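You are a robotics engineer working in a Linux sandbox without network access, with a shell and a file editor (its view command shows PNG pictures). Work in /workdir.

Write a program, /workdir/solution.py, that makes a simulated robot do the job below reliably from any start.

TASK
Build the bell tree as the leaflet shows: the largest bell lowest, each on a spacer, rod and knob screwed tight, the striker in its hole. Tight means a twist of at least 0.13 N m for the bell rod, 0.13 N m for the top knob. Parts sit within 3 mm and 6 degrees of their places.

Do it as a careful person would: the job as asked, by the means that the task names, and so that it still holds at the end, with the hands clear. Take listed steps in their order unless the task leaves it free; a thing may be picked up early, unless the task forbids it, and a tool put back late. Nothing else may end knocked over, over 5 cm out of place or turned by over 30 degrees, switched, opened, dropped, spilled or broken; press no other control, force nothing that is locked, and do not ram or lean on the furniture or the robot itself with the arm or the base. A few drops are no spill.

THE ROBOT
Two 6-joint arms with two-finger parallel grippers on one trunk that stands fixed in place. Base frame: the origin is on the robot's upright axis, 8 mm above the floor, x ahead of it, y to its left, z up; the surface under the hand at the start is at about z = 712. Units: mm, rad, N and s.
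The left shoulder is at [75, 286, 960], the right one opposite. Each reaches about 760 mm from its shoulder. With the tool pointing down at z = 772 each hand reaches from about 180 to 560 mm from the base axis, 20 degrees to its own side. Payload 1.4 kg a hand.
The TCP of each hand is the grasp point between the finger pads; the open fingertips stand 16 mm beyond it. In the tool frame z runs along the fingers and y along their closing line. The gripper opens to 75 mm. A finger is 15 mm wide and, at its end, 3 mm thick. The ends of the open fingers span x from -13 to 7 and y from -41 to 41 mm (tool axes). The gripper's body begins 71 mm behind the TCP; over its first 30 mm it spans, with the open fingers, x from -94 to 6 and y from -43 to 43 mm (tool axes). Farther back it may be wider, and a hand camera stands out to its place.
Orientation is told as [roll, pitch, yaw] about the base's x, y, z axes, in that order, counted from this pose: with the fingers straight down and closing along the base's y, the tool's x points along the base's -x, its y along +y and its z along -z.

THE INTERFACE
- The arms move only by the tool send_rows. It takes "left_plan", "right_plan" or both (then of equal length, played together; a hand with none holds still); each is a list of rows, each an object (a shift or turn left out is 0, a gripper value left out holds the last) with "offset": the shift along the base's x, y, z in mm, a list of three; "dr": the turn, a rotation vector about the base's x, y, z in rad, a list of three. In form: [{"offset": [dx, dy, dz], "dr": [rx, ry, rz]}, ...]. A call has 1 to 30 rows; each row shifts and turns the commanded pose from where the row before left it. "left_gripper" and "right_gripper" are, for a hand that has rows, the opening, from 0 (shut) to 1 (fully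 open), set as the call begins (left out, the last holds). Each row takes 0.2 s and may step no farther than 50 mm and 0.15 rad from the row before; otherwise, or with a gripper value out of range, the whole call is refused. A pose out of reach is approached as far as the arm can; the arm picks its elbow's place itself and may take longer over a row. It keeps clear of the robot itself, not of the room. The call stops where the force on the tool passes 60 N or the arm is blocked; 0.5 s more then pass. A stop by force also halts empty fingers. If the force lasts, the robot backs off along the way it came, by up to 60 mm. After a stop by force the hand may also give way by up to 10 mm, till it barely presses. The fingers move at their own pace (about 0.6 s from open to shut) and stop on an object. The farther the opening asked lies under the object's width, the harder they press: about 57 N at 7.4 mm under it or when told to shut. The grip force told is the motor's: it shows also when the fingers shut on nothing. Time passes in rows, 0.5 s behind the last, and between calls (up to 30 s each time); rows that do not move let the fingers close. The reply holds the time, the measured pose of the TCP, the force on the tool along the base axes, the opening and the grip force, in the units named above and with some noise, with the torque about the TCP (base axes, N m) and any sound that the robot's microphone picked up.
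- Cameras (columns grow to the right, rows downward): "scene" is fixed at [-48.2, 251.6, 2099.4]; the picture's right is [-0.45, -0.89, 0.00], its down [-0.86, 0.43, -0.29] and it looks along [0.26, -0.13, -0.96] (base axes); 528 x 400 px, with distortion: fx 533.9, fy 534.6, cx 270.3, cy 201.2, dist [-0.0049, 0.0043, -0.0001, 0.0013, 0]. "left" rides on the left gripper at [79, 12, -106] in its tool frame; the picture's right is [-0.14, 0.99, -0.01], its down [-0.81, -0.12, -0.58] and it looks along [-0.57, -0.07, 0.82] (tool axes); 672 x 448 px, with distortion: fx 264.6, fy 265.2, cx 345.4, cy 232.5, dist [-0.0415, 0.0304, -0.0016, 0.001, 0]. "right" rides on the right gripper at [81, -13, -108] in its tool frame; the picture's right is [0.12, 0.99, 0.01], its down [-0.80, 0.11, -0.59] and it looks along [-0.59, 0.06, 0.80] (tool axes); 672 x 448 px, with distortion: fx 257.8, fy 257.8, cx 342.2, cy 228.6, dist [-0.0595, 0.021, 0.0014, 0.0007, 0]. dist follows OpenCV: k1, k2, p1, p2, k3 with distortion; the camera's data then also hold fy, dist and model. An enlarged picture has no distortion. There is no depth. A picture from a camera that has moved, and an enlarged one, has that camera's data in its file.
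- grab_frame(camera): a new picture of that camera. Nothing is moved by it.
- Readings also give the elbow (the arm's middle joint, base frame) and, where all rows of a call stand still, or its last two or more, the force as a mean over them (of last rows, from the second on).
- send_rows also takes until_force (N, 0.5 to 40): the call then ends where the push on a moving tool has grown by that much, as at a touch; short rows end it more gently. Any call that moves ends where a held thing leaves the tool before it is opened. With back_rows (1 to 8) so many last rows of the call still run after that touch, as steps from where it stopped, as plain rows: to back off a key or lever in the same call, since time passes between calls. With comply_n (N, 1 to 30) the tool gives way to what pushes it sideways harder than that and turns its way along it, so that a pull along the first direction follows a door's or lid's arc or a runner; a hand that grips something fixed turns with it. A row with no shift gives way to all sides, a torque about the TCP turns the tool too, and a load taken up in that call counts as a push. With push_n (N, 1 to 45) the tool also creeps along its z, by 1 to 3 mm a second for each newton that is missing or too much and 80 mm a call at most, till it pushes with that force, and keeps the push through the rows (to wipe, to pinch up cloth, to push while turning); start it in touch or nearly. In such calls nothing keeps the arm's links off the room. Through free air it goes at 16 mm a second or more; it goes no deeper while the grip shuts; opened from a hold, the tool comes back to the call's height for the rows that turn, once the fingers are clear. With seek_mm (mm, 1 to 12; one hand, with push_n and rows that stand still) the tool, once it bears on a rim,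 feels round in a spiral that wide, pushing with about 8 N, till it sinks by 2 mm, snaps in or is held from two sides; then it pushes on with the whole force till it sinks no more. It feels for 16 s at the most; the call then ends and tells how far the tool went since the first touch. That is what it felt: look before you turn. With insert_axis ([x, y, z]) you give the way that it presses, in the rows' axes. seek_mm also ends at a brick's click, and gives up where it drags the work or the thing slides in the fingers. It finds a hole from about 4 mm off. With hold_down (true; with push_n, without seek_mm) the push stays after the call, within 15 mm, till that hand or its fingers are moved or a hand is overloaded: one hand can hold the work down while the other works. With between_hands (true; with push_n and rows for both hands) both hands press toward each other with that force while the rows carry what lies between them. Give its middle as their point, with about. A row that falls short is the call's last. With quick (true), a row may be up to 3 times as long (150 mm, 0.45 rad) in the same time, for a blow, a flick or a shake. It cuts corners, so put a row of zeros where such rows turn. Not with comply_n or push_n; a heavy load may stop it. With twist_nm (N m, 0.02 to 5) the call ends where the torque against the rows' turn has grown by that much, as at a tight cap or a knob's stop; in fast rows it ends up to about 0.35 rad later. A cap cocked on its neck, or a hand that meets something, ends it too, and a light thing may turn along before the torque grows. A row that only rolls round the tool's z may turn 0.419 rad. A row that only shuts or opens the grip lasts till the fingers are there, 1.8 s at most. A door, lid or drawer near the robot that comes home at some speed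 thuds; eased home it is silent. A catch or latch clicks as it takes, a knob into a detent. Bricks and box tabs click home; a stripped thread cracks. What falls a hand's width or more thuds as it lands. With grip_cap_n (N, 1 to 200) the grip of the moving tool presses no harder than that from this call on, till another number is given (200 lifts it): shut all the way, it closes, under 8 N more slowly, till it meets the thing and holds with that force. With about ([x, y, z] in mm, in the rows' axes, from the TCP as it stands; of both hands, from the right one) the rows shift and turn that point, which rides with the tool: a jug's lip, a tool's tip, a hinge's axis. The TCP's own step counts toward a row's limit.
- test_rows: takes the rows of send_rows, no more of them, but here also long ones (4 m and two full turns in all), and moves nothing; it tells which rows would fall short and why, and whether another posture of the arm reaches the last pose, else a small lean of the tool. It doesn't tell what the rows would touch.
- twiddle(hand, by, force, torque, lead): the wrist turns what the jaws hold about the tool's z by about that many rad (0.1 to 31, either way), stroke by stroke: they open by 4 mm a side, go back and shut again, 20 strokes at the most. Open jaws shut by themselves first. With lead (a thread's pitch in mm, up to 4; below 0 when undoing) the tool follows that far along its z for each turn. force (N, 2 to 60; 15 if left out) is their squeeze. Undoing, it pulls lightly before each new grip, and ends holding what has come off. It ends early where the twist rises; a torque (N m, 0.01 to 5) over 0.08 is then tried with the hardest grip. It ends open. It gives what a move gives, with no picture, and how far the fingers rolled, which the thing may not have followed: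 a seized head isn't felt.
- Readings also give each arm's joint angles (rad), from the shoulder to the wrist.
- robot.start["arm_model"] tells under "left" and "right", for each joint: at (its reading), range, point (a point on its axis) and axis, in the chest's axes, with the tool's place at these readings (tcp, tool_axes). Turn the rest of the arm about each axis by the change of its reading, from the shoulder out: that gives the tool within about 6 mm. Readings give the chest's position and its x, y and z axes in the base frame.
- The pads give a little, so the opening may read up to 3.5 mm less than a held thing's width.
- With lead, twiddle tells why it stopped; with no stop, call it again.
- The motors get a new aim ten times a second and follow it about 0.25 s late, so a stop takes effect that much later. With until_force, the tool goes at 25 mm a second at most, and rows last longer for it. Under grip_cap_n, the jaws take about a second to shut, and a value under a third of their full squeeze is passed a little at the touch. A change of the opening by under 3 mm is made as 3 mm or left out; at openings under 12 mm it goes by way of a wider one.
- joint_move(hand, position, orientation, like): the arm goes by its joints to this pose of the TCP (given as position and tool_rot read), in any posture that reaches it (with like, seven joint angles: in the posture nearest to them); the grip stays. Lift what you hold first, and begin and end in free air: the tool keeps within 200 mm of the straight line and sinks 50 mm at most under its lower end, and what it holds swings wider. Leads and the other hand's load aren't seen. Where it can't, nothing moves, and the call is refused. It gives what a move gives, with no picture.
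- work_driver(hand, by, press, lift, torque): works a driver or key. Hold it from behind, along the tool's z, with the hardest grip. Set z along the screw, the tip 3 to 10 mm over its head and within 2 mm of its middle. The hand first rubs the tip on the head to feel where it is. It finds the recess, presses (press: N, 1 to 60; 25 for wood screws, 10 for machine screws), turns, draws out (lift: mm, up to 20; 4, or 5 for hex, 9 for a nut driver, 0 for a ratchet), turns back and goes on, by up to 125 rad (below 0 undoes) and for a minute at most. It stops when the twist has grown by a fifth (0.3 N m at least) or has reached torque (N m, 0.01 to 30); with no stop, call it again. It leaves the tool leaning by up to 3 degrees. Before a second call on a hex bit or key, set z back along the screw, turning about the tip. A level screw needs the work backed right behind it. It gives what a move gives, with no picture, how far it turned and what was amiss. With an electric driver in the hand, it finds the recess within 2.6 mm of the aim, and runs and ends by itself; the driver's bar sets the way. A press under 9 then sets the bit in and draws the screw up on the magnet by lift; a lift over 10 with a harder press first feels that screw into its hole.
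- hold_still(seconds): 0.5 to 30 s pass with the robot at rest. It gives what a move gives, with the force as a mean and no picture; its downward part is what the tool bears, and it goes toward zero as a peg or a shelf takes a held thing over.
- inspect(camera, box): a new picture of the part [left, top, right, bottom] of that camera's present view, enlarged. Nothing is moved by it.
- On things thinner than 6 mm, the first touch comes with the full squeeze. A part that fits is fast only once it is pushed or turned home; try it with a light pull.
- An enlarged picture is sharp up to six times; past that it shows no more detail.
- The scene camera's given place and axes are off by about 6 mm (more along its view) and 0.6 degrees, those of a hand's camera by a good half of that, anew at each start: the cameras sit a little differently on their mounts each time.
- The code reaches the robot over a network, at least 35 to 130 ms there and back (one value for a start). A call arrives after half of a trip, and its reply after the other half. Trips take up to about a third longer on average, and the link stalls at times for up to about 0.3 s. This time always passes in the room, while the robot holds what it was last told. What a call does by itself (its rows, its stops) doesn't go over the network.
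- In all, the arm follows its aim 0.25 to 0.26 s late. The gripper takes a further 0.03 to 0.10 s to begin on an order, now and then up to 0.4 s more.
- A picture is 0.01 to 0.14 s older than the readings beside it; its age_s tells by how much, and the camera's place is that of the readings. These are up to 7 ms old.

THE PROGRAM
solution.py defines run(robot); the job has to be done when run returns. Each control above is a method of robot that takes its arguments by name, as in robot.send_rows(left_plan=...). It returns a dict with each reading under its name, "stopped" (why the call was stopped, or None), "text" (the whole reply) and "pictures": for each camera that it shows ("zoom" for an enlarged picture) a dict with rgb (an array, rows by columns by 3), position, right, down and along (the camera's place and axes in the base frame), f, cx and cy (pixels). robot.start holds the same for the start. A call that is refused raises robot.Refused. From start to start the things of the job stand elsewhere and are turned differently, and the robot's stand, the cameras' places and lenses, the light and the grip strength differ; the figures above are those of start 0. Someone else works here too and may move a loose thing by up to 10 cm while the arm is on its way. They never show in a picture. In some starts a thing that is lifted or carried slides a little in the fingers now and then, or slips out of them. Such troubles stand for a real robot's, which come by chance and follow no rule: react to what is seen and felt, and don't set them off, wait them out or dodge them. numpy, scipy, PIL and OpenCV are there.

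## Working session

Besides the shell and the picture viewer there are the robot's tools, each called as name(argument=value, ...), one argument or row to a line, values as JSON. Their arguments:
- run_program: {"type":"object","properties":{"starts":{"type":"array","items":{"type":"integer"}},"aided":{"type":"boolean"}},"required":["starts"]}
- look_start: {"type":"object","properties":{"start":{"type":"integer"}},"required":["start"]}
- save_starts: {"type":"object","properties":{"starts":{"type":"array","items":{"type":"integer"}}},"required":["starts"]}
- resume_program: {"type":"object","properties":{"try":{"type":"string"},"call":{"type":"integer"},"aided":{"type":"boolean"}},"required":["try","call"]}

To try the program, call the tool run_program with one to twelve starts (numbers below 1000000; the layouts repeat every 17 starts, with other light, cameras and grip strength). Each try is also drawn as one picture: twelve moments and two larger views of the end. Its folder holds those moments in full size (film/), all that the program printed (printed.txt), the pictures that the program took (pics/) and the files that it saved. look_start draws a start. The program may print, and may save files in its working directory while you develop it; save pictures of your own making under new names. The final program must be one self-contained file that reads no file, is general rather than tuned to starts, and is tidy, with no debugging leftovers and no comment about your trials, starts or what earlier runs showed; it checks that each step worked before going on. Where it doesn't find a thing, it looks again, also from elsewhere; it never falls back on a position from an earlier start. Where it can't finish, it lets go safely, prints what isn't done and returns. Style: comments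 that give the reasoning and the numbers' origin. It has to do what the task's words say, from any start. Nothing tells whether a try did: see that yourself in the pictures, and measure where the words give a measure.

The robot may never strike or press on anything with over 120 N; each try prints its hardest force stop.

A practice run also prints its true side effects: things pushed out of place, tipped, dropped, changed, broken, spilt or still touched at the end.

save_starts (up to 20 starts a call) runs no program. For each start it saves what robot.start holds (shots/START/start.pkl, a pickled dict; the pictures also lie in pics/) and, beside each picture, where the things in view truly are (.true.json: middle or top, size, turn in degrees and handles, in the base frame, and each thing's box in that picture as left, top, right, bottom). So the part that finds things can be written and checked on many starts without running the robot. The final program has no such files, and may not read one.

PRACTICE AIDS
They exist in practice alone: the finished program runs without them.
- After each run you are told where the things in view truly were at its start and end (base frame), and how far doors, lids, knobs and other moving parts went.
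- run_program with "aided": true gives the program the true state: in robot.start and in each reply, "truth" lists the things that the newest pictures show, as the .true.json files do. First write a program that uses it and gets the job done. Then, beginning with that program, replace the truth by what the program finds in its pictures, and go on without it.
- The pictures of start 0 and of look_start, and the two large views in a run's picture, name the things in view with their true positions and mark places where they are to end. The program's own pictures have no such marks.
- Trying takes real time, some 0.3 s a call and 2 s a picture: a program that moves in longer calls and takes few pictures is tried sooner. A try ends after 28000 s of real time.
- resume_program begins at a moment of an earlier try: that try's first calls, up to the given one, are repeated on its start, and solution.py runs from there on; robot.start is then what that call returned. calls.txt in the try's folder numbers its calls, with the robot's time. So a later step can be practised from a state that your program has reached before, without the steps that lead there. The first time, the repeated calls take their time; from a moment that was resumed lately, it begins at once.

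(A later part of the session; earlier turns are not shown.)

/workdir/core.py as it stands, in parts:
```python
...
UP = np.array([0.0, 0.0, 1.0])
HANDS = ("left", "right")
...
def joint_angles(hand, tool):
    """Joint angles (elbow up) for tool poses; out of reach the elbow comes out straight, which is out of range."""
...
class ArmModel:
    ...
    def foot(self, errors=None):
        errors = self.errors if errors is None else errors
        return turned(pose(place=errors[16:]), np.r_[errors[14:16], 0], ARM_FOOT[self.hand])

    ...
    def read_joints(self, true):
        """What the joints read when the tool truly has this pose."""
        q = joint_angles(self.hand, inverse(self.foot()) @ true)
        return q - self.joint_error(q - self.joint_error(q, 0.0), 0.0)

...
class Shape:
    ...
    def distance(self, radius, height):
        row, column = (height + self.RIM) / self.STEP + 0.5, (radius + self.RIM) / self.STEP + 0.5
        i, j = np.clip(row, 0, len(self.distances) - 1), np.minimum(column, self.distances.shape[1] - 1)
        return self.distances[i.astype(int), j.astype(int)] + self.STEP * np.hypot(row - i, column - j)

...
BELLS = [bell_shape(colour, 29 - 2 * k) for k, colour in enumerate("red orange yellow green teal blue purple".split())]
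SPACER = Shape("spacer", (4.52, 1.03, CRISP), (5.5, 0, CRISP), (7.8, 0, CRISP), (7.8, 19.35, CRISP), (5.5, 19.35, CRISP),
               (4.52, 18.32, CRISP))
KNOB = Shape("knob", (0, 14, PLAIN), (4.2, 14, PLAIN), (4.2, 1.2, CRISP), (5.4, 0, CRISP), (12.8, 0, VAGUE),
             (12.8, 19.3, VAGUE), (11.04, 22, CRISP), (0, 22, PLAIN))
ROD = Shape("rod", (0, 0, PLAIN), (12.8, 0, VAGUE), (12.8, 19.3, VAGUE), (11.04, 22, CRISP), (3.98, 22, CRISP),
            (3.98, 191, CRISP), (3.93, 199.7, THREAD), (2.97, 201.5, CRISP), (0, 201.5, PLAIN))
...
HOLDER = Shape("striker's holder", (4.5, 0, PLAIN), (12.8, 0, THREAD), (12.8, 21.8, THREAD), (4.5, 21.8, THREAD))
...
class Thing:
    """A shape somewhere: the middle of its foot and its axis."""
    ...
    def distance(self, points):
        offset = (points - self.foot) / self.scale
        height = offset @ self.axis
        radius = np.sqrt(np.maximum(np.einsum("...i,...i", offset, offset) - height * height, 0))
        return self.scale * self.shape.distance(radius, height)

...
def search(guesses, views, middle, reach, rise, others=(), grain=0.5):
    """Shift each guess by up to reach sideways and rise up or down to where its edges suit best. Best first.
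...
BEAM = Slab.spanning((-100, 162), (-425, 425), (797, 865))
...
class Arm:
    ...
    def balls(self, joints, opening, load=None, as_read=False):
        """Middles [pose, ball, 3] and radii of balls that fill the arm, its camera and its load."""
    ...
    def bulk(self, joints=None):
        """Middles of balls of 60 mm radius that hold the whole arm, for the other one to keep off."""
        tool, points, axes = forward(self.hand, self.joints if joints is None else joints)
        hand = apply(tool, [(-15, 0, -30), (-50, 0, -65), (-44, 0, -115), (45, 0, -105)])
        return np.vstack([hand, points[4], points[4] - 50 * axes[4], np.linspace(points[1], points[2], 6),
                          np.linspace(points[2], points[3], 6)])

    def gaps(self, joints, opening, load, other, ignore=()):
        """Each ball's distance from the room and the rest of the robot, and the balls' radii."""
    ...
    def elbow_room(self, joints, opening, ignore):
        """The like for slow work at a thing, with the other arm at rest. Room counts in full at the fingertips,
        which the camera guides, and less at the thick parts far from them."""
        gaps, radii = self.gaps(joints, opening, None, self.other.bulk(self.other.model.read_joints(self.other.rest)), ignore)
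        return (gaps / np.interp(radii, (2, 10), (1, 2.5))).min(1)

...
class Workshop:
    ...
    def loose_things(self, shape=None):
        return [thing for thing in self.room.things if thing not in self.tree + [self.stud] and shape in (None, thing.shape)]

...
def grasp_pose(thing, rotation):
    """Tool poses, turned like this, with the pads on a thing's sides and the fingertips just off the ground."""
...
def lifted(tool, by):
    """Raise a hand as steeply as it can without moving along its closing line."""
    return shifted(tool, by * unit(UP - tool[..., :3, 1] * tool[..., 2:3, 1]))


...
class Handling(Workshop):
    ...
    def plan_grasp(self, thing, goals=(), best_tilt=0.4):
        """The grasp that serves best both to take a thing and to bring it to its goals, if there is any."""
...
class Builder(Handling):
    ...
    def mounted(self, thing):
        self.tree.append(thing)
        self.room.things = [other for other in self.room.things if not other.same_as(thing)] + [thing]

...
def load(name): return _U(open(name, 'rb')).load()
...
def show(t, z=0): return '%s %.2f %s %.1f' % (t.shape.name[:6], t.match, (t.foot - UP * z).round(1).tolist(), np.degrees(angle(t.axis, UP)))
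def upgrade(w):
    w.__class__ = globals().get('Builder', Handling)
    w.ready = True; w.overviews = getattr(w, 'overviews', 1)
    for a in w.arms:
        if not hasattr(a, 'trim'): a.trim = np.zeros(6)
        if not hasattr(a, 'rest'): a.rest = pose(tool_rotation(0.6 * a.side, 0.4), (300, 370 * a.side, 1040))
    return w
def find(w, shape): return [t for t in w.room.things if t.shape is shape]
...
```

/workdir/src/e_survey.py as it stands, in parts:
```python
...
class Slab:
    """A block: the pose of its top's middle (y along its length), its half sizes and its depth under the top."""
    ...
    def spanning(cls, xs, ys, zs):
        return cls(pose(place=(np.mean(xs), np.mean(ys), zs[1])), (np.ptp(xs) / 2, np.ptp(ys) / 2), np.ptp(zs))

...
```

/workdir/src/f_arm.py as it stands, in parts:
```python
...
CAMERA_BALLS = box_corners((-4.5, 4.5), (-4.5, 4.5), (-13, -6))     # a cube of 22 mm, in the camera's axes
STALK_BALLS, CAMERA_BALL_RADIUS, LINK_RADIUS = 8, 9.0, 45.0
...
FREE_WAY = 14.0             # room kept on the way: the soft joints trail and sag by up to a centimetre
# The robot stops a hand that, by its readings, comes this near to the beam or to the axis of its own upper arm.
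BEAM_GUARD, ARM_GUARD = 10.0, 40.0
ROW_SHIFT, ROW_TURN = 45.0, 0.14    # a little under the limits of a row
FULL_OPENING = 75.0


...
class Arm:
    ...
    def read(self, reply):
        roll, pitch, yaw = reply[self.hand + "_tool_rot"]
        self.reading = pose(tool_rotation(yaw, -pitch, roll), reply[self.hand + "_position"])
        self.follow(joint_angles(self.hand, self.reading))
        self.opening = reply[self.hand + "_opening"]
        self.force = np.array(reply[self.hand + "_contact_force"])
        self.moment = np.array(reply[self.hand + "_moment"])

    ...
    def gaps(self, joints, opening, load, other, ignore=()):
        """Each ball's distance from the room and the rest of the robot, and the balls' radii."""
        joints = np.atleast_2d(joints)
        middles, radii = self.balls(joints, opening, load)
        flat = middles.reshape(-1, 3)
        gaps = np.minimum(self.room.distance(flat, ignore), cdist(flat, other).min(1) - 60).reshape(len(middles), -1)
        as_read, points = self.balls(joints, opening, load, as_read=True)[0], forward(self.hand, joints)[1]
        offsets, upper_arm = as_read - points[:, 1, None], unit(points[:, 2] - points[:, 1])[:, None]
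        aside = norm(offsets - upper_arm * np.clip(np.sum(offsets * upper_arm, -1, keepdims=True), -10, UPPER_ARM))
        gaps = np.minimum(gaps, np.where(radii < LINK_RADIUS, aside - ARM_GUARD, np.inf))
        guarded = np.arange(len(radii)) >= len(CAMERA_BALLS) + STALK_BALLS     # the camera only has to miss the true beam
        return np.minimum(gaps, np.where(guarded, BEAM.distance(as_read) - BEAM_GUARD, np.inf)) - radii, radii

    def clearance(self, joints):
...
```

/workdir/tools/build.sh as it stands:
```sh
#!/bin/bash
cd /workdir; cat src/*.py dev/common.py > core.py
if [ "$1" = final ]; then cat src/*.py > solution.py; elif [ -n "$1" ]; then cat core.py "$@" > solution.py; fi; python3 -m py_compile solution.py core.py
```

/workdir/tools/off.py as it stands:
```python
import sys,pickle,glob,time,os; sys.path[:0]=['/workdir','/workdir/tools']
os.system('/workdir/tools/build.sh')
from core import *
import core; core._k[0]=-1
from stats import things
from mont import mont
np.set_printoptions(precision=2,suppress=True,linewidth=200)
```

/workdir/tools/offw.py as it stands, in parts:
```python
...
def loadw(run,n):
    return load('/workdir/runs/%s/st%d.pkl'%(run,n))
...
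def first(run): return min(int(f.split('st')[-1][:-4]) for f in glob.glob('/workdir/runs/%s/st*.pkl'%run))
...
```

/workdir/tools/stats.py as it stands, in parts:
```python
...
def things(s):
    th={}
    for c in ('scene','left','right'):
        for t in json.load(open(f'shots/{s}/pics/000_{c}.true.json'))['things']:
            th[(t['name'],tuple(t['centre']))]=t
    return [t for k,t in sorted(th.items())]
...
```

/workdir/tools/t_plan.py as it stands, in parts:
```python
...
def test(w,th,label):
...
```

```bash
cd /workdir; sed -n '1,12p;116,127p' runs/048_start113/printed.txt | cut -c1-330; echo; sed -n 28,50p runs/048_start118/printed.txt | cut -c1-150
```

```text
scale 0.928 ['yellow 0.91 [556.3, 311.4, 715.9] 0.1', 'rod 0.90 [518.3, -120.7, 726.4] 0.3', 'spacer 0.90 [449.4, -122.0, 730.0] 0.0', 'purple 0.88 [467.7, 310.6, 728.9] 0.0', 'spacer 0.88 [270.4, -52.9, 729.4] 0.3', 'spacer 0.87 [280.2, -286.1, 727.2] 0.5', 'spacer 0.87 [491.4, -294.6, 728.1] 0.3', 'teal b 0.87 [398.9, 155.6, 7
== state 152 t 310
#152 grip rod 0.90 [518.3, -120.7, 726.4] 0.3 right merit 6.0 tilt 65 open 19
  look True rod 0.69 [520.1, -119.9, 728.1] 0.1 f3
  held -0.9 [67.71  0.   39.71]
    l 0.77 0.70 [-3.7 -3.1 13.2] 0.1    r 0.74 0.74 [-4.8 -1.4 14.3] 0.4 f9
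    l 0.78 0.68 [ 1.1 -0.8 11.5] 0.2    r 0.74 0.73 [ 0.7  0.4 12. ] 0.3 f13
   aligned [ 0.21 -0.15 12.32] top [ 4.19  3.6  -0.94]
   in [ 1.07 -0.22 -2.11]
 0.01/1.2 -0.00 0.02 0.03 0.01 0.01 0.06 0.01 0.03 0.03 0.01 0.06 0.01 -0.00 0.05 -> False
 0.04/1.2 0.03 0.05 0.12 0.17 0.12 0.16 0.24 0.03/0.2 0.63 0.06/0.2 -> True
== state 247 t 759
== state 604 t 1479
#604 grip knob 0.81 [263.2, 155.2, 727.6] 0.3 left merit 4.8 tilt 30 open 36
  held -1.1 [ 6.06  0.   20.2 ]
    r 0.70 0.49 [-2.4 -3.6 13.1] 1.2    l 0.69 0.62 [ 0.6 -0.3 10.8] 2.5 f127
    r 0.76 0.48 [-2.8 -2.7 14.9] 0.4    l 0.66 0.54 [-1.2 -0.4 13. ] 0.4 f131
   aligned [-0.97 -0.52 13.05] top [ 0.2   0.2  -0.33]
   in [ 0.47 -0.31 -2.23]
 0.06/1.2 0.01 0.06 0.05 -0.02 0.00 -0.00 0.02 0.06 0.06 0.01 0.02 0.05 0.10 -0.01 -0.01 0.06 0.04   #670 stopped in row 21 (left hand): the held thing left the tool; the commanded pose is now the measured one
While screwing on the knob, the left arm stopped: stopped in row 21 (left hand): the held thing left the tool; the commanded pose is now the measured one
 0.40/1.2 -0.00/0.2 -> True
   seated True 0.67 [1.17 2.67 4.62] 0.4 f133
== state 687 t 2274

   in [ -0.17  -0.48 -12.16]
   seated True 0.85 [1.68 1.99 1.51] 0.8 f32
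== state 283 t 750
#283 grip spacer 0.85 [263.6, -71.7, 739.1] 0.1 right merit 4.9 tilt 45 open 27
   #285 right hand out of reach, approached as far as the arm can: row 27 (row 27: the arm would meet the robot's body; short by 3.0 mm and 0.017 rad)
   #286 right hand out of reach, approached as far as the arm can: row 2 (row 2: the arm would meet the robot's body; short by 5.0 mm and 0.017 rad)
   #287 right hand out of reach, approached as far as the arm can: row 2 (row 2: the arm would meet the robot's body; short by 5.0 mm and 0.017 rad)
   #288 right hand out of reach, approached as far as the arm can: row 2 (row 2: the arm would meet the robot's body; short by 5.0 mm and 0.017 rad)
Trying again: the right arm stopped: right hand out of reach, approached as far as the arm can: row 2 (row 2: the arm would meet the robot's body; sho
   seated False 0.11 [-5.44  0.53  0.93] 2.8 f33
#357 grip spacer 0.85 [263.6, -71.7, 739.1] 0.1 right merit 4.4 tilt 45 open 27
   #359 right hand out of reach, approached as far as the arm can: row 26 (row 26: the arm would meet the robot's body; short by 4.0 mm and 0.017 rad)
   #360 right hand out of reach, approached as far as the arm can: row 2 (row 2: the arm would meet the robot's body; short by 4.0 mm and 0.017 rad)
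   #361 right hand out of reach, approached as far as the arm can: row 2 (row 2: the arm would meet the robot's body; short by 3.0 mm and 0.017 rad)
   #362 right hand out of reach, approached as far as the arm can: row 2 (row 2: the arm would meet the robot's body; short by 4.0 mm and 0.017 rad)
Trying again: the right arm stopped: right hand out of reach, approached as far as the arm can: row 2 (row 2: the arm would meet the robot's body; sho
   seated False 0.09 [ 8.28  3.49 -2.59] 1.7 f34
#435 grip spacer 0.85 [263.6, -71.7, 739.1] 0.1 right merit 4.7 tilt 45 open 27
  held -1.3 [12.73 -0.   20.  ]
    l 0.78 0.71 [-0.1  4.2 17.1] 2.3    r 0.69 0.74 [-1.3  0.3 17. ] 0.7 f40
    l 0.78 0.72 [-0.9  1.1 13.8] 2.2    r 0.69 0.76 [-2.1 -2.7 13.7] 0.6 f44
   aligned [ 0.2  -0.1  12.62] top [-0.69 -1.44 -3.68]
   wiggle 0.5 [-2.17 -0.14 -7.64]
```

```bash
cd /workdir && sed -n 1,75p src/e_survey.py; cat tools/offw.py | head -30; ls runs/048_start118 | grep -v "^fit\|^st"; sed -n 284,289p runs/048_start118/calls.txt | cut -c1-300
```

```text
# ----------------------------------------------------------------- obstacles

class Slab:
    """A block: the pose of its top's middle (y along its length), its half sizes and its depth under the top."""

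    def __init__(self, frame, half, depth=100.0):
        self.frame, self.half, self.depth = frame, np.array(half, float), depth

    @classmethod
    def spanning(cls, xs, ys, zs):
        return cls(pose(place=(np.mean(xs), np.mean(ys), zs[1])), (np.ptp(xs) / 2, np.ptp(ys) / 2), np.ptp(zs))

    @property
    def top(self):
        return self.frame[2, 3]

    def local(self, points):
        return (points - self.frame[:3, 3]) @ self.frame[:3, :3]

    def beyond(self, points):
        """How far points lie outside the rectangle, seen from above (below 0 within it)."""
        return (np.abs(self.local(points)[..., :2]) - self.half).max(-1)

    def distance(self, points):
        x, y, z = np.moveaxis(np.abs(self.local(points) + UP * self.depth / 2) - np.r_[self.half, self.depth / 2], -1, 0)
        outside = np.sqrt(np.maximum(x, 0) ** 2 + np.maximum(y, 0) ** 2 + np.maximum(z, 0) ** 2)
        return outside + np.minimum(np.maximum(np.maximum(x, y), z), 0)


# The robot's own beam under its shoulders, as its cameras show it; on it stand the arms' feet and a mast.
BEAM = Slab.spanning((-100, 162), (-425, 425), (797, 865))
ON_BEAM = [Slab.spanning((-75, -5), (-35, 35), (865, 2000)), *(Slab(pose(place=foot), (42, 42)) for foot in ARM_FOOT.values())]


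class Room:
    """All that the arms have to keep off."""

    NEAR = 70.0     # distances beyond this are of no interest

    def __init__(self):
        self.know_nothing()

    def know_nothing(self):
        """Until the table has been looked at, the arms stay above all that may stand there and well within the walls."""
        self.unknown = [Slab.spanning((380, 900), (-900, 900), (0, 965)), Slab.spanning((0, 900), (-900, 900), (0, 860))]
        self.walls = [Slab.spanning((-500, 900), ys, (0, 2000)) for ys in ((-900, -485), (620, 900))]
        self.table = self.mat = self.base = self.battens = self.leaflet = None
        self.beam, self.things = BEAM, []

    def distance(self, points, ignore=()):
        gaps = np.full(len(points), self.NEAR)
        for slab in (self.beam, *ON_BEAM, self.table, self.mat, self.base, self.battens, self.leaflet, *self.walls, *self.unknown):
            if slab is not None and slab not in ignore:
                gaps = np.minimum(gaps, slab.distance(points))
        things = [thing for thing in self.things if thing not in ignore]
        for thing, apart in zip(things, cdist(np.reshape([thing.middle for thing in things], (-1, 3)), points)):
            near = np.nonzero(apart < np.hypot(thing.radius, thing.height / 2) + gaps)[0]
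            if len(near):
                gaps[near] = np.minimum(gaps[near], thing.distance(points[near]))
        return gaps


# ------------------------------------------------------- survey of the table
# Each picture is sorted by colour into mat, table and things. A spot holds a thing if nearly all the pictures that
# show it agree, which drops the leaflet's drawings, the floor and the arms.

TABLE_HEIGHT, MAT_THICKNESS = 712.0, 14.0


def colour_masks(views):
    """For each picture of one camera, masks of the green mat and of what is neither mat nor table."""
    logs = [np.log(cv2.GaussianBlur(view.rgb.astype(np.float32), (0, 0), 0.8) + 8) for view in views]
    upper = np.vstack([log[:len(log) // 2:4, ::4].reshape(-1, 3) for log in logs])     # the half that looks down
from off import *
def loadw(run,n):
    return load('/workdir/runs/%s/st%d.pkl'%(run,n))
import json
def pic(w,run,n,hand,opening,play=0):
    f=glob.glob('/workdir/runs/%s/pics/%03d_*.json'%(run,n))[0]; d=json.load(open(f)); d['rgb']=cv2.imread(f[:-4]+'png')[...,::-1]
    v=View(d); w.models[hand].register(v,play); v.opening=opening; return v
def first(run): return min(int(f.split('st')[-1][:-4]) for f in glob.glob('/workdir/runs/%s/st*.pkl'%run))
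def closeups(w,run,p,rng=slice(8,60)):
    vs=[]
    for f in sorted(glob.glob('/workdir/runs/%s/pics/*_zoom.json'%run),key=lambda f:int(f.split('/')[-1].split('_')[0]))[rng]:
        d=json.load(open(f)); d['rgb']=np.zeros((448,672,3),'u1'); v=View(d); v.opening=2
        w.models[w.arms_by_nearness(p)[0].hand].register(v,0)
        if norm(v.project(p)-v.size/2)<90: v.rgb=cv2.imread(f[:-4]+'png')[...,::-1]; vs.append(v)
    return vs
def grid(ims,cols,wd,out='/workdir/my/a.png'):
    ims=[cv2.resize(i,(wd,wd*2//3),interpolation=cv2.INTER_AREA) for i in ims]; ims+=[0*ims[0]]*(-len(ims)%cols)
    cv2.imwrite(out,np.vstack([np.hstack(ims[k:k+cols]) for k in range(0,len(ims),cols)]))
def plist(run): return sorted((int(f.split('/')[-1].split('_')[0]),f.split('_')[-1][:-5]) for f in glob.glob('/workdir/runs/%s/pics/*.json'%run))
def overviews(w,run):
    out=[];cur=[]
    for n,k in plist(run):
        if n and k in HANDS:
            if cur and cur[-1].hand=='right' and k=='left': out.append(cur);cur=[]
            cur.append(pic(w,run,n,k,2))
    return out+[cur]
def masks_of(vs): return tuple(zip(*sum([colour_masks([v for v in vs if v.hand==h]) for h in HANDS],[])))
def to_truth(w,start):
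    A,B=[],[]
    for t in things(start%17):
calls.txt
film
film.png
pics
printed.txt
solution.py
284 666.2 s send_rows
285 672.2 s send_rows
286 673.2 s send_rows
287 674.1 s send_rows
288 675.1 s send_rows
289 681.3 s send_rows
```

View /workdir/runs/048_start113/fit133.jpg

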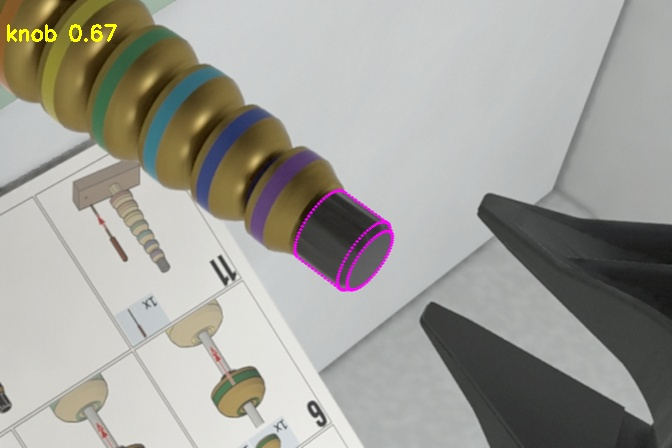

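```bash
cd /workdir && cat > tools/t_guard.py <<'E'
from offw import *
for run,n in (('048_start118',283),('043_start109',311)):
    w=loadw(run,n); upgrade(w); w.second_try=False
    rod,below=w.tree[0],w.tree[-1]
    ring=Thing(SPACER,below.top,UP,w.scale); deepest=max(ring.foot,rod.top-100*UP,key=lambda p:p[2])
    goals=[Thing(SPACER,f,UP,w.scale) for f in (rod.top+40*UP,deepest+4*UP)]
    t=sorted(w.loose_things(SPACER),key=lambda t:(t.lying,t.foot[0]))[0]
    g=w.plan_grasp(t,goals,np.interp((rod.top-ring.foot)[2],(80,130),(.5,.85))); arm=g.arm
    print(run,show(t),g.merit,'z',g.rotation[:,2], 'beam',w.room.beam.frame[:3,3],w.room.beam.half)
    for up in (4,25,50,70):
        tool=lifted(grasp_pose(t,g.rotation),up); q=arm.model.read_joints(tool)
        m,r=arm.balls(q[None],27,None,as_read=True); m=m[0]
        d=BEAM.distance(m)-r; k=d.argmin(); gp,_=arm.gaps(q,27,None,arm.other.bulk(),[t]); j=gp[0].argmin()
        print(up,q.round(2),'beam gap as read %.1f ball %d/%d r %.0f'%(d[k],k,len(r),r[k]),m[k].round(),'links',d[-10:].round(),'least gap %.1f ball %d'%(gp[0,j],j),'elbow_room %.1f'%arm.elbow_room(q[None],27,[t])[0])
E
python3 tools/t_guard.py
```

```text
048_start118 spacer 0.85 [263.6, -71.7, 739.1] 0.1 4.871617915239601 z [ 0.43  0.56 -0.71] beam [ 23.     0.15 865.  ] [131. 425.]
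4 [ 0.81  0.29  2.84 -0.81 -0.1  -0.02] beam gap as read 4.3 ball 6/153 r 9 [ 173. -189.  790.] links [303. 262. 222. 181. 140.  99.  59. 108.  90.  78.] least gap 11.7 ball 64 elbow_room 6.7
25 [ 0.8   0.15  2.83 -0.65 -0.1  -0.02] beam gap as read 2.9 ball 6/153 r 9 [ 174. -189.  810.] links [311. 272. 234. 195. 156. 118.  79. 128. 109.  95.] least gap 14.2 ball 6 elbow_room 6.1
50 [ 0.8  -0.    2.8  -0.47 -0.1  -0.02] beam gap as read 3.7 ball 6/153 r 9 [ 175. -188.  835.] links [314. 279. 244. 209. 174. 139. 104. 152. 133. 117.] least gap 14.2 ball 6 elbow_room 6.1
70 [ 0.8  -0.1   2.76 -0.34 -0.1  -0.02] beam gap as read 4.4 ball 6/153 r 9 [ 175. -188.  855.] links [313. 281. 249. 218. 186. 155. 124. 172. 152. 135.] least gap 14.2 ball 6 elbow_room 6.1
043_start109 spacer 0.84 [272.6, -299.6, 732.9] 0.1 4.6366705755654705 z [ 0.47  0.61 -0.64] beam [ 27.   0. 865.] [131. 425.]
4 [-0.51  0.28  2.84 -0.15 -0.83 -1.31] beam gap as read 21.2 ball 6/153 r 9 [ 176. -425.  770.] links [304. 263. 223. 182. 143. 104.  67. 102.  79.  65.] least gap 11.6 ball 64 elbow_room 5.4
25 [-0.51  0.13  2.83  0.01 -0.83 -1.31] beam gap as read 6.2 ball 6/153 r 9 [ 176. -425.  791.] links [312. 273. 235. 197. 159. 122.  87. 120.  94.  75.] least gap 13.3 ball 6 elbow_room 5.7
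50 [-0.5  -0.02  2.79  0.19 -0.83 -1.31] beam gap as read 5.6 ball 6/153 r 9 [ 177. -425.  817.] links [314. 279. 245. 211. 176. 142. 112. 142. 114.  91.] least gap 12.3 ball 6 elbow_room 5.3
70 [-0.5  -0.13  2.76  0.33 -0.83 -1.31] beam gap as read 5.9 ball 6/153 r 9 [ 177. -425.  837.] links [312. 281. 250. 220. 189. 158. 131. 160. 131. 106.] least gap 12.3 ball 6 elbow_room 5.3
```

```bash
cd /workdir && cat dev/e10.py; ls runs/036*; grep -v "^ *$" runs/036*/printed.txt | head -40 | cut -c1-200
```

```text
def run(robot):
    w=Builder(robot); w.raise_hands(); res=[]; first=True
    for arm in w.arms: w.park(arm)
    for arm in w.arms:
        arm.set_opening(56)
        for y in (330,130):
          for yaw,tilt,roll in ((0,-30,0),(0,-15,0),(0,-40,0),(40,-30,0),(-40,-30,0),(90,0,0),(-90,0,0),(90,30,0),(-90,30,0),(70,-25,0),(-70,-25,0),(90,0,35),(-90,0,-35)):
            R=tool_rotation(*np.radians([yaw,tilt,roll])); aims=[pose(R,(330,arm.side*y,900)),pose(R,(270,arm.side*y,738))]+[pose(R,(x,arm.side*y,738)) for x in 266-4*np.arange(28)]
            rows=[{"offset": (b[:3, 3] - a[:3, 3]).tolist(), "dr": turn_vector(b[:3, :3] @ a[:3, :3].T).tolist()} for a,b in zip([arm.aim]+aims,aims)]
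            try: t=robot.test_rows(**{arm.hand+'_plan':rows})['text']
            except robot.Refused as e: t=str(e)
            res.append((arm.hand,y,yaw,tilt,roll,aims,t))
    dump((w,res),'res.pkl'); print(' '*2500)
calls.txt
film
film.png
pics
printed.txt
res.pkl
solution.py
```

```bash
cd /workdir && cat > tools/t_guard2.py <<'E'
from offw import *
import re
w,res=load('runs/'+glob.glob('runs/036*')[0].split('/')[-1]+'/res.pkl')
print(res[0][-1][:500])
for hand,y,yaw,tilt,roll,aims,t in res:
    if hand!='right': continue
    arm=w.arms[HANDS.index(hand)]
    m=re.search(r'row (\d+)[^\n]{0,80}?meet',t)
    if not m: print(hand,y,yaw,tilt,roll,t[:100]); continue
    k=int(m.group(1))-1
    q=joint_angles(hand,aims[k]); b,r=arm.balls(q[None],56,None,as_read=True); d=BEAM.distance(b[0])-r
    j=d[:8].argmin()
    print(hand,y,yaw,tilt,roll,'x',aims[k][0,3],'cam %.0f'%d[j],b[0][j].round(),'stalk %.0f'%d[8:16].min(),'rest %.0f'%d[16:].min())
E
python3 tools/t_guard2.py
```

```text
every row is in reach
right 330 0 -30 0 every row is in reach
right 330 0 -15 0 x 166.0 cam -8 [ 112. -349.  866.] stalk -12 rest 13
right 330 0 -40 0 right hand would fall short: row 1 (row 1: joint 4 at its end (1 is at the shoulder); short by 40.0 
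right 330 40 -30 0 x 174.0 cam 3 [ 166. -350.  876.] stalk 9 rest 5
right 330 -40 -30 0 x 174.0 cam 1 [ 148. -332.  875.] stalk -0 rest 5
right 330 90 0 0 x 214.0 cam 53 [ 224. -409.  854.] stalk 43 rest 2
right 330 -90 0 0 x 214.0 cam 23 [ 194. -241.  853.] stalk 28 rest 2
right 330 90 30 0 right hand would fall short: row 16, 17, 18, 19, 20, 21, 22, 23, 24, 25, 26, 27, 28, 29, 30 (row 16:
right 330 -90 30 0 x 214.0 cam 23 [ 194. -198.  801.] stalk 28 rest 2
right 330 70 -25 0 x 202.0 cam 31 [ 201. -362.  874.] stalk 37 rest 4
right 330 -70 -25 0 x 202.0 cam 5 [ 174. -308.  873.] stalk 12 rest 4
right 330 90 0 35 right hand would fall short: row 1, 25, 26, 27, 28, 29, 30 (row 1: joint 4 at its end (1 is at the s
right 330 -90 0 -35 right hand would fall short: row 1, 25, 26, 27, 28, 29, 30 (row 1: joint 4 at its end (1 is at the s
right 130 0 -30 0 right hand would fall short: row 1 (row 1: joint 4 at its end (1 is at the shoulder); short by 22.0 
right 130 0 -15 0 every row is in reach
right 130 0 -40 0 right hand would fall short: row 1, 2 (row 1: joint 4 at its end (1 is at the shoulder); short by 82
right 130 40 -30 0 right hand would fall short: row 1, 26, 27, 28, 29, 30 (row 1: joint 4 at its end (1 is at the shoul
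right 130 -40 -30 0 x 174.0 cam 1 [ 148. -132.  875.] stalk -0 rest 5
right 130 90 0 0 x 214.0 cam 53 [ 224. -209.  854.] stalk 43 rest 2
right 130 -90 0 0 right hand would fall short: row 2, 3, 4, 5, 6, 7, 8, 9, 10, 11, 12, 13, 14, 15, 16, 17, 18, 19, 20,
right 130 90 30 0 x 214.0 cam 53 [ 224. -256.  799.] stalk 43 rest 2
right 130 -90 30 0 right hand would fall short: row 1, 2, 3, 4, 5, 6, 7, 8, 9, 10, 11, 12, 13, 14, 15, 16, 17, 18, 19, 
right 130 70 -25 0 x 202.0 cam 31 [ 201. -162.  874.] stalk 37 rest 4
right 130 -70 -25 0 x 202.0 cam 5 [ 174. -108.  873.] stalk 12 rest 4
right 130 90 0 35 right hand would fall short: row 1, 25, 26, 27, 28, 29, 30 (row 1: joint 4 at its end (1 is at the s
right 130 -90 0 -35 right hand would fall short: row 1, 25, 26, 27, 28, 29, 30 (row 1: joint 4 at its end (1 is at the s
```

```bash
cd /workdir && cat > tools/t_guard2.py <<'E'
from offw import *
import re
w,res=load('runs/'+glob.glob('runs/036*')[0].split('/')[-1]+'/res.pkl')
for hand,y,yaw,tilt,roll,aims,t in res:
    arm=w.arms[HANDS.index(hand)]
    m=re.search(r'row (\d+)[^\n]{0,80}?meet',t)
    if not m or abs(yaw)==90 or y==130: continue
    k=int(m.group(1))-1
    q=joint_angles(hand,aims[k]); b,r=arm.balls(q[None],56,None,as_read=True); out=[]
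    for top in (865,855,847):
        d=Slab.spanning((-100,162),(-425,425),(797,top)).distance(b[0])-r; j=d[16:].argmin()+16
        out.append('| cam %.0f stalk %.0f rest %.0f'%(d[:8].min(),d[8:16].min(),d[j]))
    print(hand,yaw,tilt,*out,b[0][j].round(),r[j])
E
python3 tools/t_guard2.py; grep -n "def beam_slab" -A22 src/e_survey.py; cat tools/t_plan.py
```

```text
left 0 -15 | cam -5 stalk -10 rest 13 | cam 5 stalk -2 rest 13 | cam 13 stalk 5 rest 13 [185. 292. 796.] 10.0
left 40 -30 | cam 6 stalk 2 rest 2 | cam 16 stalk 9 rest 2 | cam 24 stalk 16 rest 2 [178. 383. 796.] 14.0
left -40 -30 | cam 6 stalk 7 rest 5 | cam 16 stalk 16 rest 5 | cam 24 stalk 22 rest 5 [175. 280. 789.] 10.0
left 70 -25 | cam 12 stalk 19 rest 4 | cam 19 stalk 26 rest 4 | cam 26 stalk 32 rest 4 [180. 375. 799.] 14.0
left -70 -25 | cam 23 stalk 30 rest 4 | cam 29 stalk 35 rest 4 | cam 34 stalk 40 rest 4 [180. 285. 799.] 14.0
right 0 -15 | cam -8 stalk -12 rest 13 | cam 2 stalk -2 rest 13 | cam 10 stalk 5 rest 13 [ 185. -368.  796.] 10.0
right 40 -30 | cam 3 stalk 9 rest 5 | cam 13 stalk 17 rest 5 | cam 20 stalk 23 rest 5 [ 175. -280.  789.] 10.0
right -40 -30 | cam 1 stalk -0 rest 5 | cam 11 stalk 9 rest 5 | cam 19 stalk 15 rest 5 [ 175. -380.  789.] 10.0
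right 70 -25 | cam 31 stalk 37 rest 4 | cam 34 stalk 41 rest 4 | cam 38 stalk 44 rest 4 [ 180. -285.  799.] 14.0
right -70 -25 | cam 5 stalk 12 rest 4 | cam 13 stalk 20 rest 4 | cam 20 stalk 26 rest 4 [ 180. -375.  799.] 14.0
154:def beam_slab(views):
155-    """The calibrated arms may be a centimetre off against the beam. Its front edges show dark against the table."""
156-    moves = np.array([pose(turn(yaw * UP), (x, 0, 0)) for x in range(-24, 25, 2) for yaw in np.linspace(-0.06, 0.06, 25)])
157-    edges = apply(BEAM.frame, box_corners(BEAM.half[:1], np.linspace(-380, 380, 20), (0, -BEAM.depth)))
158-    votes = 0
159-    for view in views:
160-        light, free = view.tones.mean(2), np.float32(~gripper_mask(view, 3))
161-        inner, outer = (view.project(apply(moves, edges + [x, 0, 0])) for x in (-2, 2))
162-        votes += np.sum(view.inside(inner) * sample(free, inner) * np.tanh((sample(light, outer) - sample(light, inner)) / 20), 1)
163-    return Slab(moves[votes.argmax()] @ BEAM.frame, BEAM.half, BEAM.depth)
164-
165-
166-def leaflet_slab(points, mat):
167-    """The leaflet leans behind the mat. Nearly all the spots of the calibration are on its print."""
168-    points = points[(points[:, 2] > mat.top + 15) & (np.abs(mat.local(points)[:, 0] - 300) < 200)]
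169-    on_it = norm(points - np.median(points, axis=0)) < 250
170-    for tolerance in (40, 20, 10, 5, 5):
171-        middle = points[on_it].mean(0)
172-        normal = np.linalg.svd(points[on_it] - middle, full_matrices=False)[2][2]
173-        on_it = (np.abs((points - middle) @ normal) < tolerance) & (norm(points - middle) < 350)
174-    normal *= -np.sign(normal[0])
175-    along = unit(np.cross(normal, UP))
176-    axes = np.column_stack([np.cross(along, normal), along, normal])
from offw import *
def goals_for(w,shape):
    rod=w.tree[0]; return [Thing(shape,f,UP,w.scale) for f in (rod.top+40*UP,rod.top-(96 if shape is not KNOB else 5)*UP)]
def test(w,th,label):
    t0=time.time(); goals=goals_for(w,th.shape); g=w.plan_grasp(th,goals,.7); out='direct'
    if not g:
        g=w.plan_grasp(th,(),.2); out='reloc' if g else 'NONE'
        if g:
            arm=g.arm; tool=grasp_pose(g.way,g.rotation); arm.load=g.way.carried(inverse(tool)); s0=slant_of(arm.load)
            gaps,r=arm.gaps(arm.model.read_joints(tool),g.opening,None,arm.other.bulk(),[th]); out+=' cam %.1f rest %.1f'%(gaps[0,:16].min(),gaps[0,16:].min())
            w.room.things.remove(th)
            try: out+=" slant %.0f"%np.degrees(s0)
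            except Trouble as e: out+=str(e)
            arm.load=None; w.room.things.append(th)
    print(' ',label,out,g and '%s m%.1f yaw %.0f tilt %.0f'%(g.arm.hand,g.merit,np.degrees(np.arctan2(-g.rotation[0,1],g.rotation[1,1])),np.degrees(np.arctan2(-g.rotation[2,0],-g.rotation[2,2]))),'%.0fs'%(time.time()-t0),flush=True)
if __name__=='__main__':
  for run in ('035_start85','035_start86','035_start87','035_start90'):
    w=loadw(run,first(run)); vs=overviews(w,run)[0]; T=inverse(to_truth(w,int(run[-2:]))); w.room.beam=beam_slab(vs); M=w.room.beam.frame@inverse(BEAM.frame)
    print(run,'beam',M[0,3],np.degrees(turn_vector(M[:3,:3])[2]),'truth',T[0,3],np.degrees(turn_vector(T[:3,:3])[2]))
    w.room.things.remove(find(w,ROD)[0]); w.mounted(Thing(ROD,w.stud.foot,UP,w.scale)); w.room.unknown=[]
    for th in list(w.loose_things()):
        if th.foot[0]<245 and th.shape is not HOLDER: test(w,th,show(th))
    if run[-2:] in ('86','90'):
      for y in (330,420,480):
        mat=w.room.mat; p=apply(mat.frame,[-mat.half[0]-7,y-mat.frame[1,3]+20,-4]); th=Thing(BELLS[3],p,mat.frame[:3,:3]@[-.44,0,.9],w.scale); w.room.things.append(th)
        test(w,th,'synthetic true x %.0f y %.0f'%tuple(apply(inverse(T),th.middle)[:2])); w.room.things.remove(th)
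```

```bash
cd /workdir && cat > tools/t_plan2.py <<'E'
from t_plan import *
for run in ('039_start112','048_start114','041_start108','040_start111','048_start118','041_start120','037_start104','039_start107','037_start102'):
    w=loadw(run,first(run)); upgrade(w); w.second_try=False; print(run)
    w.room.things.remove(find(w,ROD)[0]); w.mounted(Thing(ROD,w.stud.foot,UP,w.scale))
    for th in list(w.loose_things()):
        if th.foot[0]<240 and th.shape not in (HOLDER,SPACER):
            if th.shape is KNOB: w.room.things=[t for t in w.room.things if t.shape not in (*BELLS,SPACER)]
            test(w,th,show(th))
E
python3 tools/t_plan2.py > my/before.txt; python3 - <<'E'
p='src/f_arm.py'; s=open(p).read()
s=s.replace('''        guarded = np.arange(len(radii)) >= len(CAMERA_BALLS) + STALK_BALLS     # the camera only has to miss the true beam
        return np.minimum(gaps, np.where(guarded, BEAM.distance(as_read) - BEAM_GUARD, np.inf)) - radii, radii
''','''        return np.minimum(gaps, GUARDED_BEAM.distance(as_read) - BEAM_GUARD) - radii, radii
''')
s=s.replace('''# The robot stops a hand that, by its readings, comes this near to the beam or to the axis of its own upper arm.
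BEAM_GUARD, ARM_GUARD = 10.0, 40.0
''','''# The robot stops a hand that, by its readings, comes this near to the beam or to the axis of its own upper arm.
# These figures, and the beam's size as the robot reckons it, are from test_rows.
BEAM_GUARD, ARM_GUARD = 10.0, 40.0
GUARDED_BEAM = Slab.spanning((-100, 162), (-425, 425), (797, 845))
''')
open(p,'w').write(s)
E
tools/build.sh; python3 tools/t_plan2.py > my/after.txt; cat my/after.txt; echo; diff <(sed 's/ [0-9]*s$//' my/before.txt) <(sed 's/ [0-9]*s$//' my/after.txt) | grep "^<"
```

```text
039_start112
  orange 0.90 [236.7, 126.5, 736.0] 0.4 direct left m4.0 yaw -120 tilt 50 0s
  green  0.87 [196.4, 334.4, 733.4] 26.2 reloc cam 4.0 rest 1.8 slant -45 left m1.5 yaw 0 tilt -19 1s
048_start114
  green  0.88 [196.8, 286.9, 733.2] 27.7 reloc cam 6.7 rest 0.0 slant -55 left m1.6 yaw 7 tilt -27 1s
041_start108
040_start111
048_start118
  blue b 0.77 [228.8, 237.4, 734.0] 27.4 direct right m1.5 yaw 153 tilt 45 0s
041_start120
  orange 0.90 [207.0, 148.3, 721.0] 0.4 reloc cam 4.8 rest 0.5 slant -20 left m2.4 yaw -8 tilt -20 1s
  green  0.88 [190.0, 255.1, 721.6] 0.2 reloc cam 9.5 rest 1.1 slant -25 left m3.0 yaw -7 tilt -25 1s
037_start104
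  orange 0.86 [238.5, 134.3, 732.3] 25.7 direct right m3.0 yaw 159 tilt 41 0s
039_start107
  orange 0.92 [227.6, 325.7, 736.3] 25.8 reloc cam 9.5 rest 2.4 slant -40 left m2.6 yaw 21 tilt -15 0s
037_start102
  orange 0.91 [219.3, 226.7, 729.7] 0.4 direct right m2.9 yaw 143 tilt 45 0s
  green  0.92 [236.0, 75.3, 730.8] 0.1 direct left m4.4 yaw -135 tilt 45 0s
  knob 0.68 [191.7, 39.6, 727.7] 90.6 reloc cam 3.4 rest -1.0 slant -116 right m0.5 yaw -8 tilt -25 1s

<   orange 0.90 [236.7, 126.5, 736.0] 0.4 direct left m3.9 yaw -120 tilt 50
<   blue b 0.77 [228.8, 237.4, 734.0] 27.4 direct right m1.1 yaw 153 tilt 45
<   orange 0.92 [227.6, 325.7, 736.3] 25.8 reloc cam 11.2 rest 2.4 slant -40 left m2.6 yaw 21 tilt -15
```

```bash
cd /workdir && python3 tools/t_guard.py | cut -c1-100,150-220; sed -n 75,154p src/e_survey.py; cat src/b_view.py
```

```text
048_start118 spacer 0.85 [263.6, -71.7, 739.1] 0.1 4.807444950256587 z [ 0.2   0.74 -0.64] beam [ 23
4 [ 0.62  0.35  2.82 -0.81 -0.53 -0.43] beam gap as read 36.6 ball 136/153 r 14 [ 213. -115.  821.] 9.  95.] least gap 11.7 ball 64 elbow_room 8.2
25 [ 0.62  0.21  2.82 -0.66 -0.53 -0.43] beam gap as read 37.2 ball 136/153 r 14 [ 213. -115.  841.]16. 109.] least gap 25.0 ball 143 elbow_room 10.0
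50 [ 0.61  0.06  2.79 -0.48 -0.53 -0.43] beam gap as read 38.0 ball 136/153 r 14 [ 214. -114.  866.]37. 127.] least gap 25.0 ball 143 elbow_room 10.0
70 [ 0.61 -0.05  2.76 -0.35 -0.53 -0.43] beam gap as read 42.5 ball 136/153 r 14 [ 215. -114.  885.]55. 143.] least gap 25.0 ball 143 elbow_room 10.0
043_start109 spacer 0.84 [272.6, -299.6, 732.9] 0.1 4.603837984520194 z [ 0.38  0.66 -0.64] beam [ 2
4 [-0.51  0.32  2.74  0.07 -0.84 -1.52] beam gap as read 32.6 ball 140/153 r 36 [ 222. -389.  899.] 8.  73.] least gap 11.6 ball 64 elbow_room 10.0
25 [-0.51  0.2   2.72  0.2  -0.84 -1.52] beam gap as read 24.4 ball 6/153 r 9 [ 193. -437.  791.] li  81.] least gap 14.4 ball 6 elbow_room 6.2
50 [-0.51  0.07  2.7   0.36 -0.84 -1.52] beam gap as read 24.2 ball 6/153 r 9 [ 193. -437.  816.] li  94.] least gap 14.2 ball 6 elbow_room 6.2
70 [-0.51 -0.02  2.66  0.48 -0.84 -1.51] beam gap as read 24.5 ball 6/153 r 9 [ 193. -437.  836.] li 107.] least gap 14.5 ball 6 elbow_room 6.3
    upper = np.vstack([log[:len(log) // 2:4, ::4].reshape(-1, 3) for log in logs])     # the half that looks down
    upper = upper[upper.max(1) < np.log(258)]
    white = np.median(upper[upper.sum(1) > np.percentile(upper.sum(1), 85)] @ (np.eye(3) - 1 / 3), axis=0)
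    greens = (upper - white) @ [-1, 1, 0]
    mat_green = np.median(greens[greens > 0.6 * np.percentile(greens, 96)])
    masks = []
    for log in logs:
        greenish, yellowish, light = (log - white) @ [-1, 1, 0], (log - white) @ [0.5, 0.5, -1], log.mean(2)
        ground = cv2.medianBlur((40 * light).astype(np.uint8), 91) / 40
        coloured = (greenish < -0.13) | (greenish > 2 * mat_green + 0.05) | (yellowish > 0.27) | (yellowish < -0.17)
        mat = ~coloured & (greenish > 0.55 * mat_green)
        masks.append((mat, coloured | (light < ground - np.where(mat, 0.75, 0.3))))
    return masks


def agreement(views, masks, area, cell):
    """A grid of points on a slab's top, and for each the share of the pictures whose mask covers it."""
    # The projection is smooth: it is worked out for every eighth cell and interpolated between them.
    axes = [8 * cell * np.arange(-count, count + 1) for count in np.ceil(area.half / (8 * cell))]
    points = apply(area.frame, np.stack(np.meshgrid(*axes, [0], indexing="ij"), -1)[:, :, 0])

    def fine(values):
        return cv2.resize(values.astype(np.float32), None, fx=8, fy=8)[4:-4, 4:-4]

    votes = 0
    for view, mask in zip(views, masks):
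        free = ~gripper_mask(view, 2)
        free[[0, -1]] = free[:, [0, -1]] = False
        steepness = unit(view.place - points)[..., 2] ** 3      # flat views show a thing's neighbours over it
        votes += sample(np.float32(np.dstack([mask & free, free])), fine(view.project(points))) * fine(steepness)[..., None]
    return fine(points).astype(float), votes[..., 0] / np.maximum(votes[..., 1], 0.6)


def mat_slab(views, masks, heights):
    """The largest green patch, at the height where the pictures agree best on its outline."""
    found = []
    for z in heights:
        points, share = agreement(views, masks, Slab.spanning((100, 750), (-550, 650), (0, z)), 3)
        patch = cv2.morphologyEx(np.uint8(share > 0.5), cv2.MORPH_OPEN, np.ones((7, 7)))
        for outline in cv2.findContours(patch, cv2.RETR_EXTERNAL, cv2.CHAIN_APPROX_NONE)[0]:
            column, row = outline[:, 0].T
            if len(row) > 400:
                found.append((np.hypot(*np.gradient(share))[row, column].mean(), z, points[row, column, :2]))
    if not found:
        raise Trouble("the mat is not in the pictures")
    _, z, outline = max(found, key=lambda item: item[0])
    middle, size, degrees = cv2.minAreaRect(np.float32(outline))
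    yaw = (np.radians(degrees + 90 * (size[0] > size[1])) + np.pi / 2) % np.pi - np.pi / 2
    return Slab(pose(turn(UP * yaw), (*middle, z)), np.sort(size) / 2)


def base_middle(views, masks, mat):
    """The wooden base is by far the largest thing on the mat, and lies square to it."""
    points, share = agreement(views, masks, Slab(shifted(mat.frame, 12 * UP), mat.half), 2)
    cover = cv2.GaussianBlur(cv2.blur(share, (85, 53)), (0, 0), 3)
    return points.reshape(-1, 3)[cover.argmax()]


def lumps(views, masks, room):
    """Middles and rough radii of what lies on the mat and on the table around it."""
    found = []
    for height in (8, 8 - MAT_THICKNESS):
        points, share = agreement(views, masks, Slab(shifted(room.mat.frame, height * UP), room.mat.half + 190), 2)
        local = room.leaflet.local(points)
        allowed = (local[..., 2] > 5) | (np.abs(local[..., 1]) > room.leaflet.half[1] - 25)
        allowed &= (room.table.beyond(points) < 0) & (room.battens.beyond(points) > 0)
        solid = ndimage.binary_closing(allowed & (cv2.GaussianBlur(share, (0, 0), 0.7) > 0.58), iterations=2)
        depth = 2 * cv2.distanceTransform(np.uint8(allowed & ndimage.binary_fill_holes(solid)), cv2.DIST_L2, 5)
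        smooth = cv2.GaussianBlur(depth, (0, 0), 1.2)
        peaks = (smooth > 2.8) & (smooth == cv2.dilate(smooth, np.ones((5, 5))))
        peaks &= np.sign(height) * room.mat.beyond(points) < 12
        found += zip(points[peaks], depth[peaks])
    kept = []
    for middle, radius in sorted(found, key=lambda lump: -lump[1]):
        if all(norm((middle - other)[:2]) > size + 8 for other, size in kept):
            kept.append((middle, radius))
    return kept


def beam_slab(views):


# ------------------------------------------------------------------ pictures

class View:
    """A picture with its lens data and the pose of its camera (x right, y down, z along the view)."""

    def __init__(self, picture):
        self.rgb = np.asarray(picture["rgb"])
        self.focal = np.array([picture["f"], picture.get("fy", picture["f"])], float)
        self.centre = np.array([picture["cx"], picture["cy"]]) - 0.5      # cx and cy count from the first pixel's corner
        self.dist = np.array(picture.get("dist", np.zeros(5)), float)
        self.size = np.array(self.rgb.shape[1::-1])
        axes = np.column_stack([picture["right"], picture["down"], picture["along"]])
        self.frame = pose(Rotation.from_matrix(axes).as_matrix(), picture["position"])
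        # Filled in by the arm that took the picture:
        self.hand = self.joints = self.play = self.tool = self.opening = None

    @property
    def place(self):
        return self.frame[:3, 3]

    def tones(self):
        """The colours with the dark ones spread out, so that black and brown parts show their edges too."""
        return 16 * np.sqrt(self.rgb.astype(np.float32) + 10)

    def noise(self):
        """The slope of the tones that the camera's grain alone seldom reaches."""
        return 0.25 + 3 * np.median(norm(np.diff(cv2.GaussianBlur(self.tones, (0, 0), 1.3)[::4], axis=1)))

    def local(self, points):
        return (np.asarray(points, float) - self.place) @ self.frame[:3, :3]

    def project(self, points):
        local = self.local(points)
        depth = np.maximum(local[..., 2], 1e-3)
        x, y = local[..., 0] / depth, local[..., 1] / depth
        # The lens polynomial only holds within the picture; far outside it must not fold points back in.
        x, y = np.clip(x, -3, 3), np.clip(y, -3, 3)
        r2 = np.minimum(x * x + y * y, 4)
        k1, k2, p1, p2, k3 = self.dist
        gain = 1 + r2 * (k1 + r2 * (k2 + r2 * k3))
        return self.centre + self.focal * np.stack([x * gain + 2 * p1 * x * y + p2 * (r2 + 2 * x * x),
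                                                    y * gain + p1 * (r2 + 2 * y * y) + 2 * p2 * x * y], -1)

    def sights(self, pixels):
        """Lines of sight in the camera's axes, scaled to depth 1."""
        matrix = np.array([[self.focal[0], 0, self.centre[0]], [0, self.focal[1], self.centre[1]], [0, 0, 1]])
        flat = cv2.undistortPointsIter(np.asarray(pixels, float).reshape(-1, 1, 2), matrix, self.dist, None, None,
                                       (cv2.TERM_CRITERIA_COUNT, 20, 0)).reshape(-1, 2)
        return np.column_stack([flat, np.ones(len(flat))])

    def rays(self, pixels):
        return unit(self.sights(pixels) @ self.frame[:3, :3].T)

    def inside(self, pixels, border=0):
        return np.all((pixels >= border) & (pixels <= self.size - 1 - border), axis=-1)

    def pixels_per_mm(self, point):
        return self.focal[0] / np.maximum(self.local(point)[..., 2], 1)


def sample(image, pixels):
    """Image values at pixels[rows, columns, 2], interpolated."""
    return cv2.remap(image, np.asarray(pixels, np.float32), None, cv2.INTER_LINEAR, borderMode=cv2.BORDER_REPLICATE)


def nearest_to_lines(starts, directions, groups=None):
    """For each group of lines, the point nearest to them all."""
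    groups = np.zeros(len(starts), int) if groups is None else groups
    across = np.eye(3) - directions[:, :, None] * directions[:, None, :]
    matrix, target = np.zeros((groups.max() + 1, 3, 3)), np.zeros((groups.max() + 1, 3, 1))
    np.add.at(matrix, groups, across)
    np.add.at(target, groups, across @ starts[:, :, None])
    return np.linalg.solve(matrix + 1e-9 * np.eye(3), target)[:, :, 0]
```

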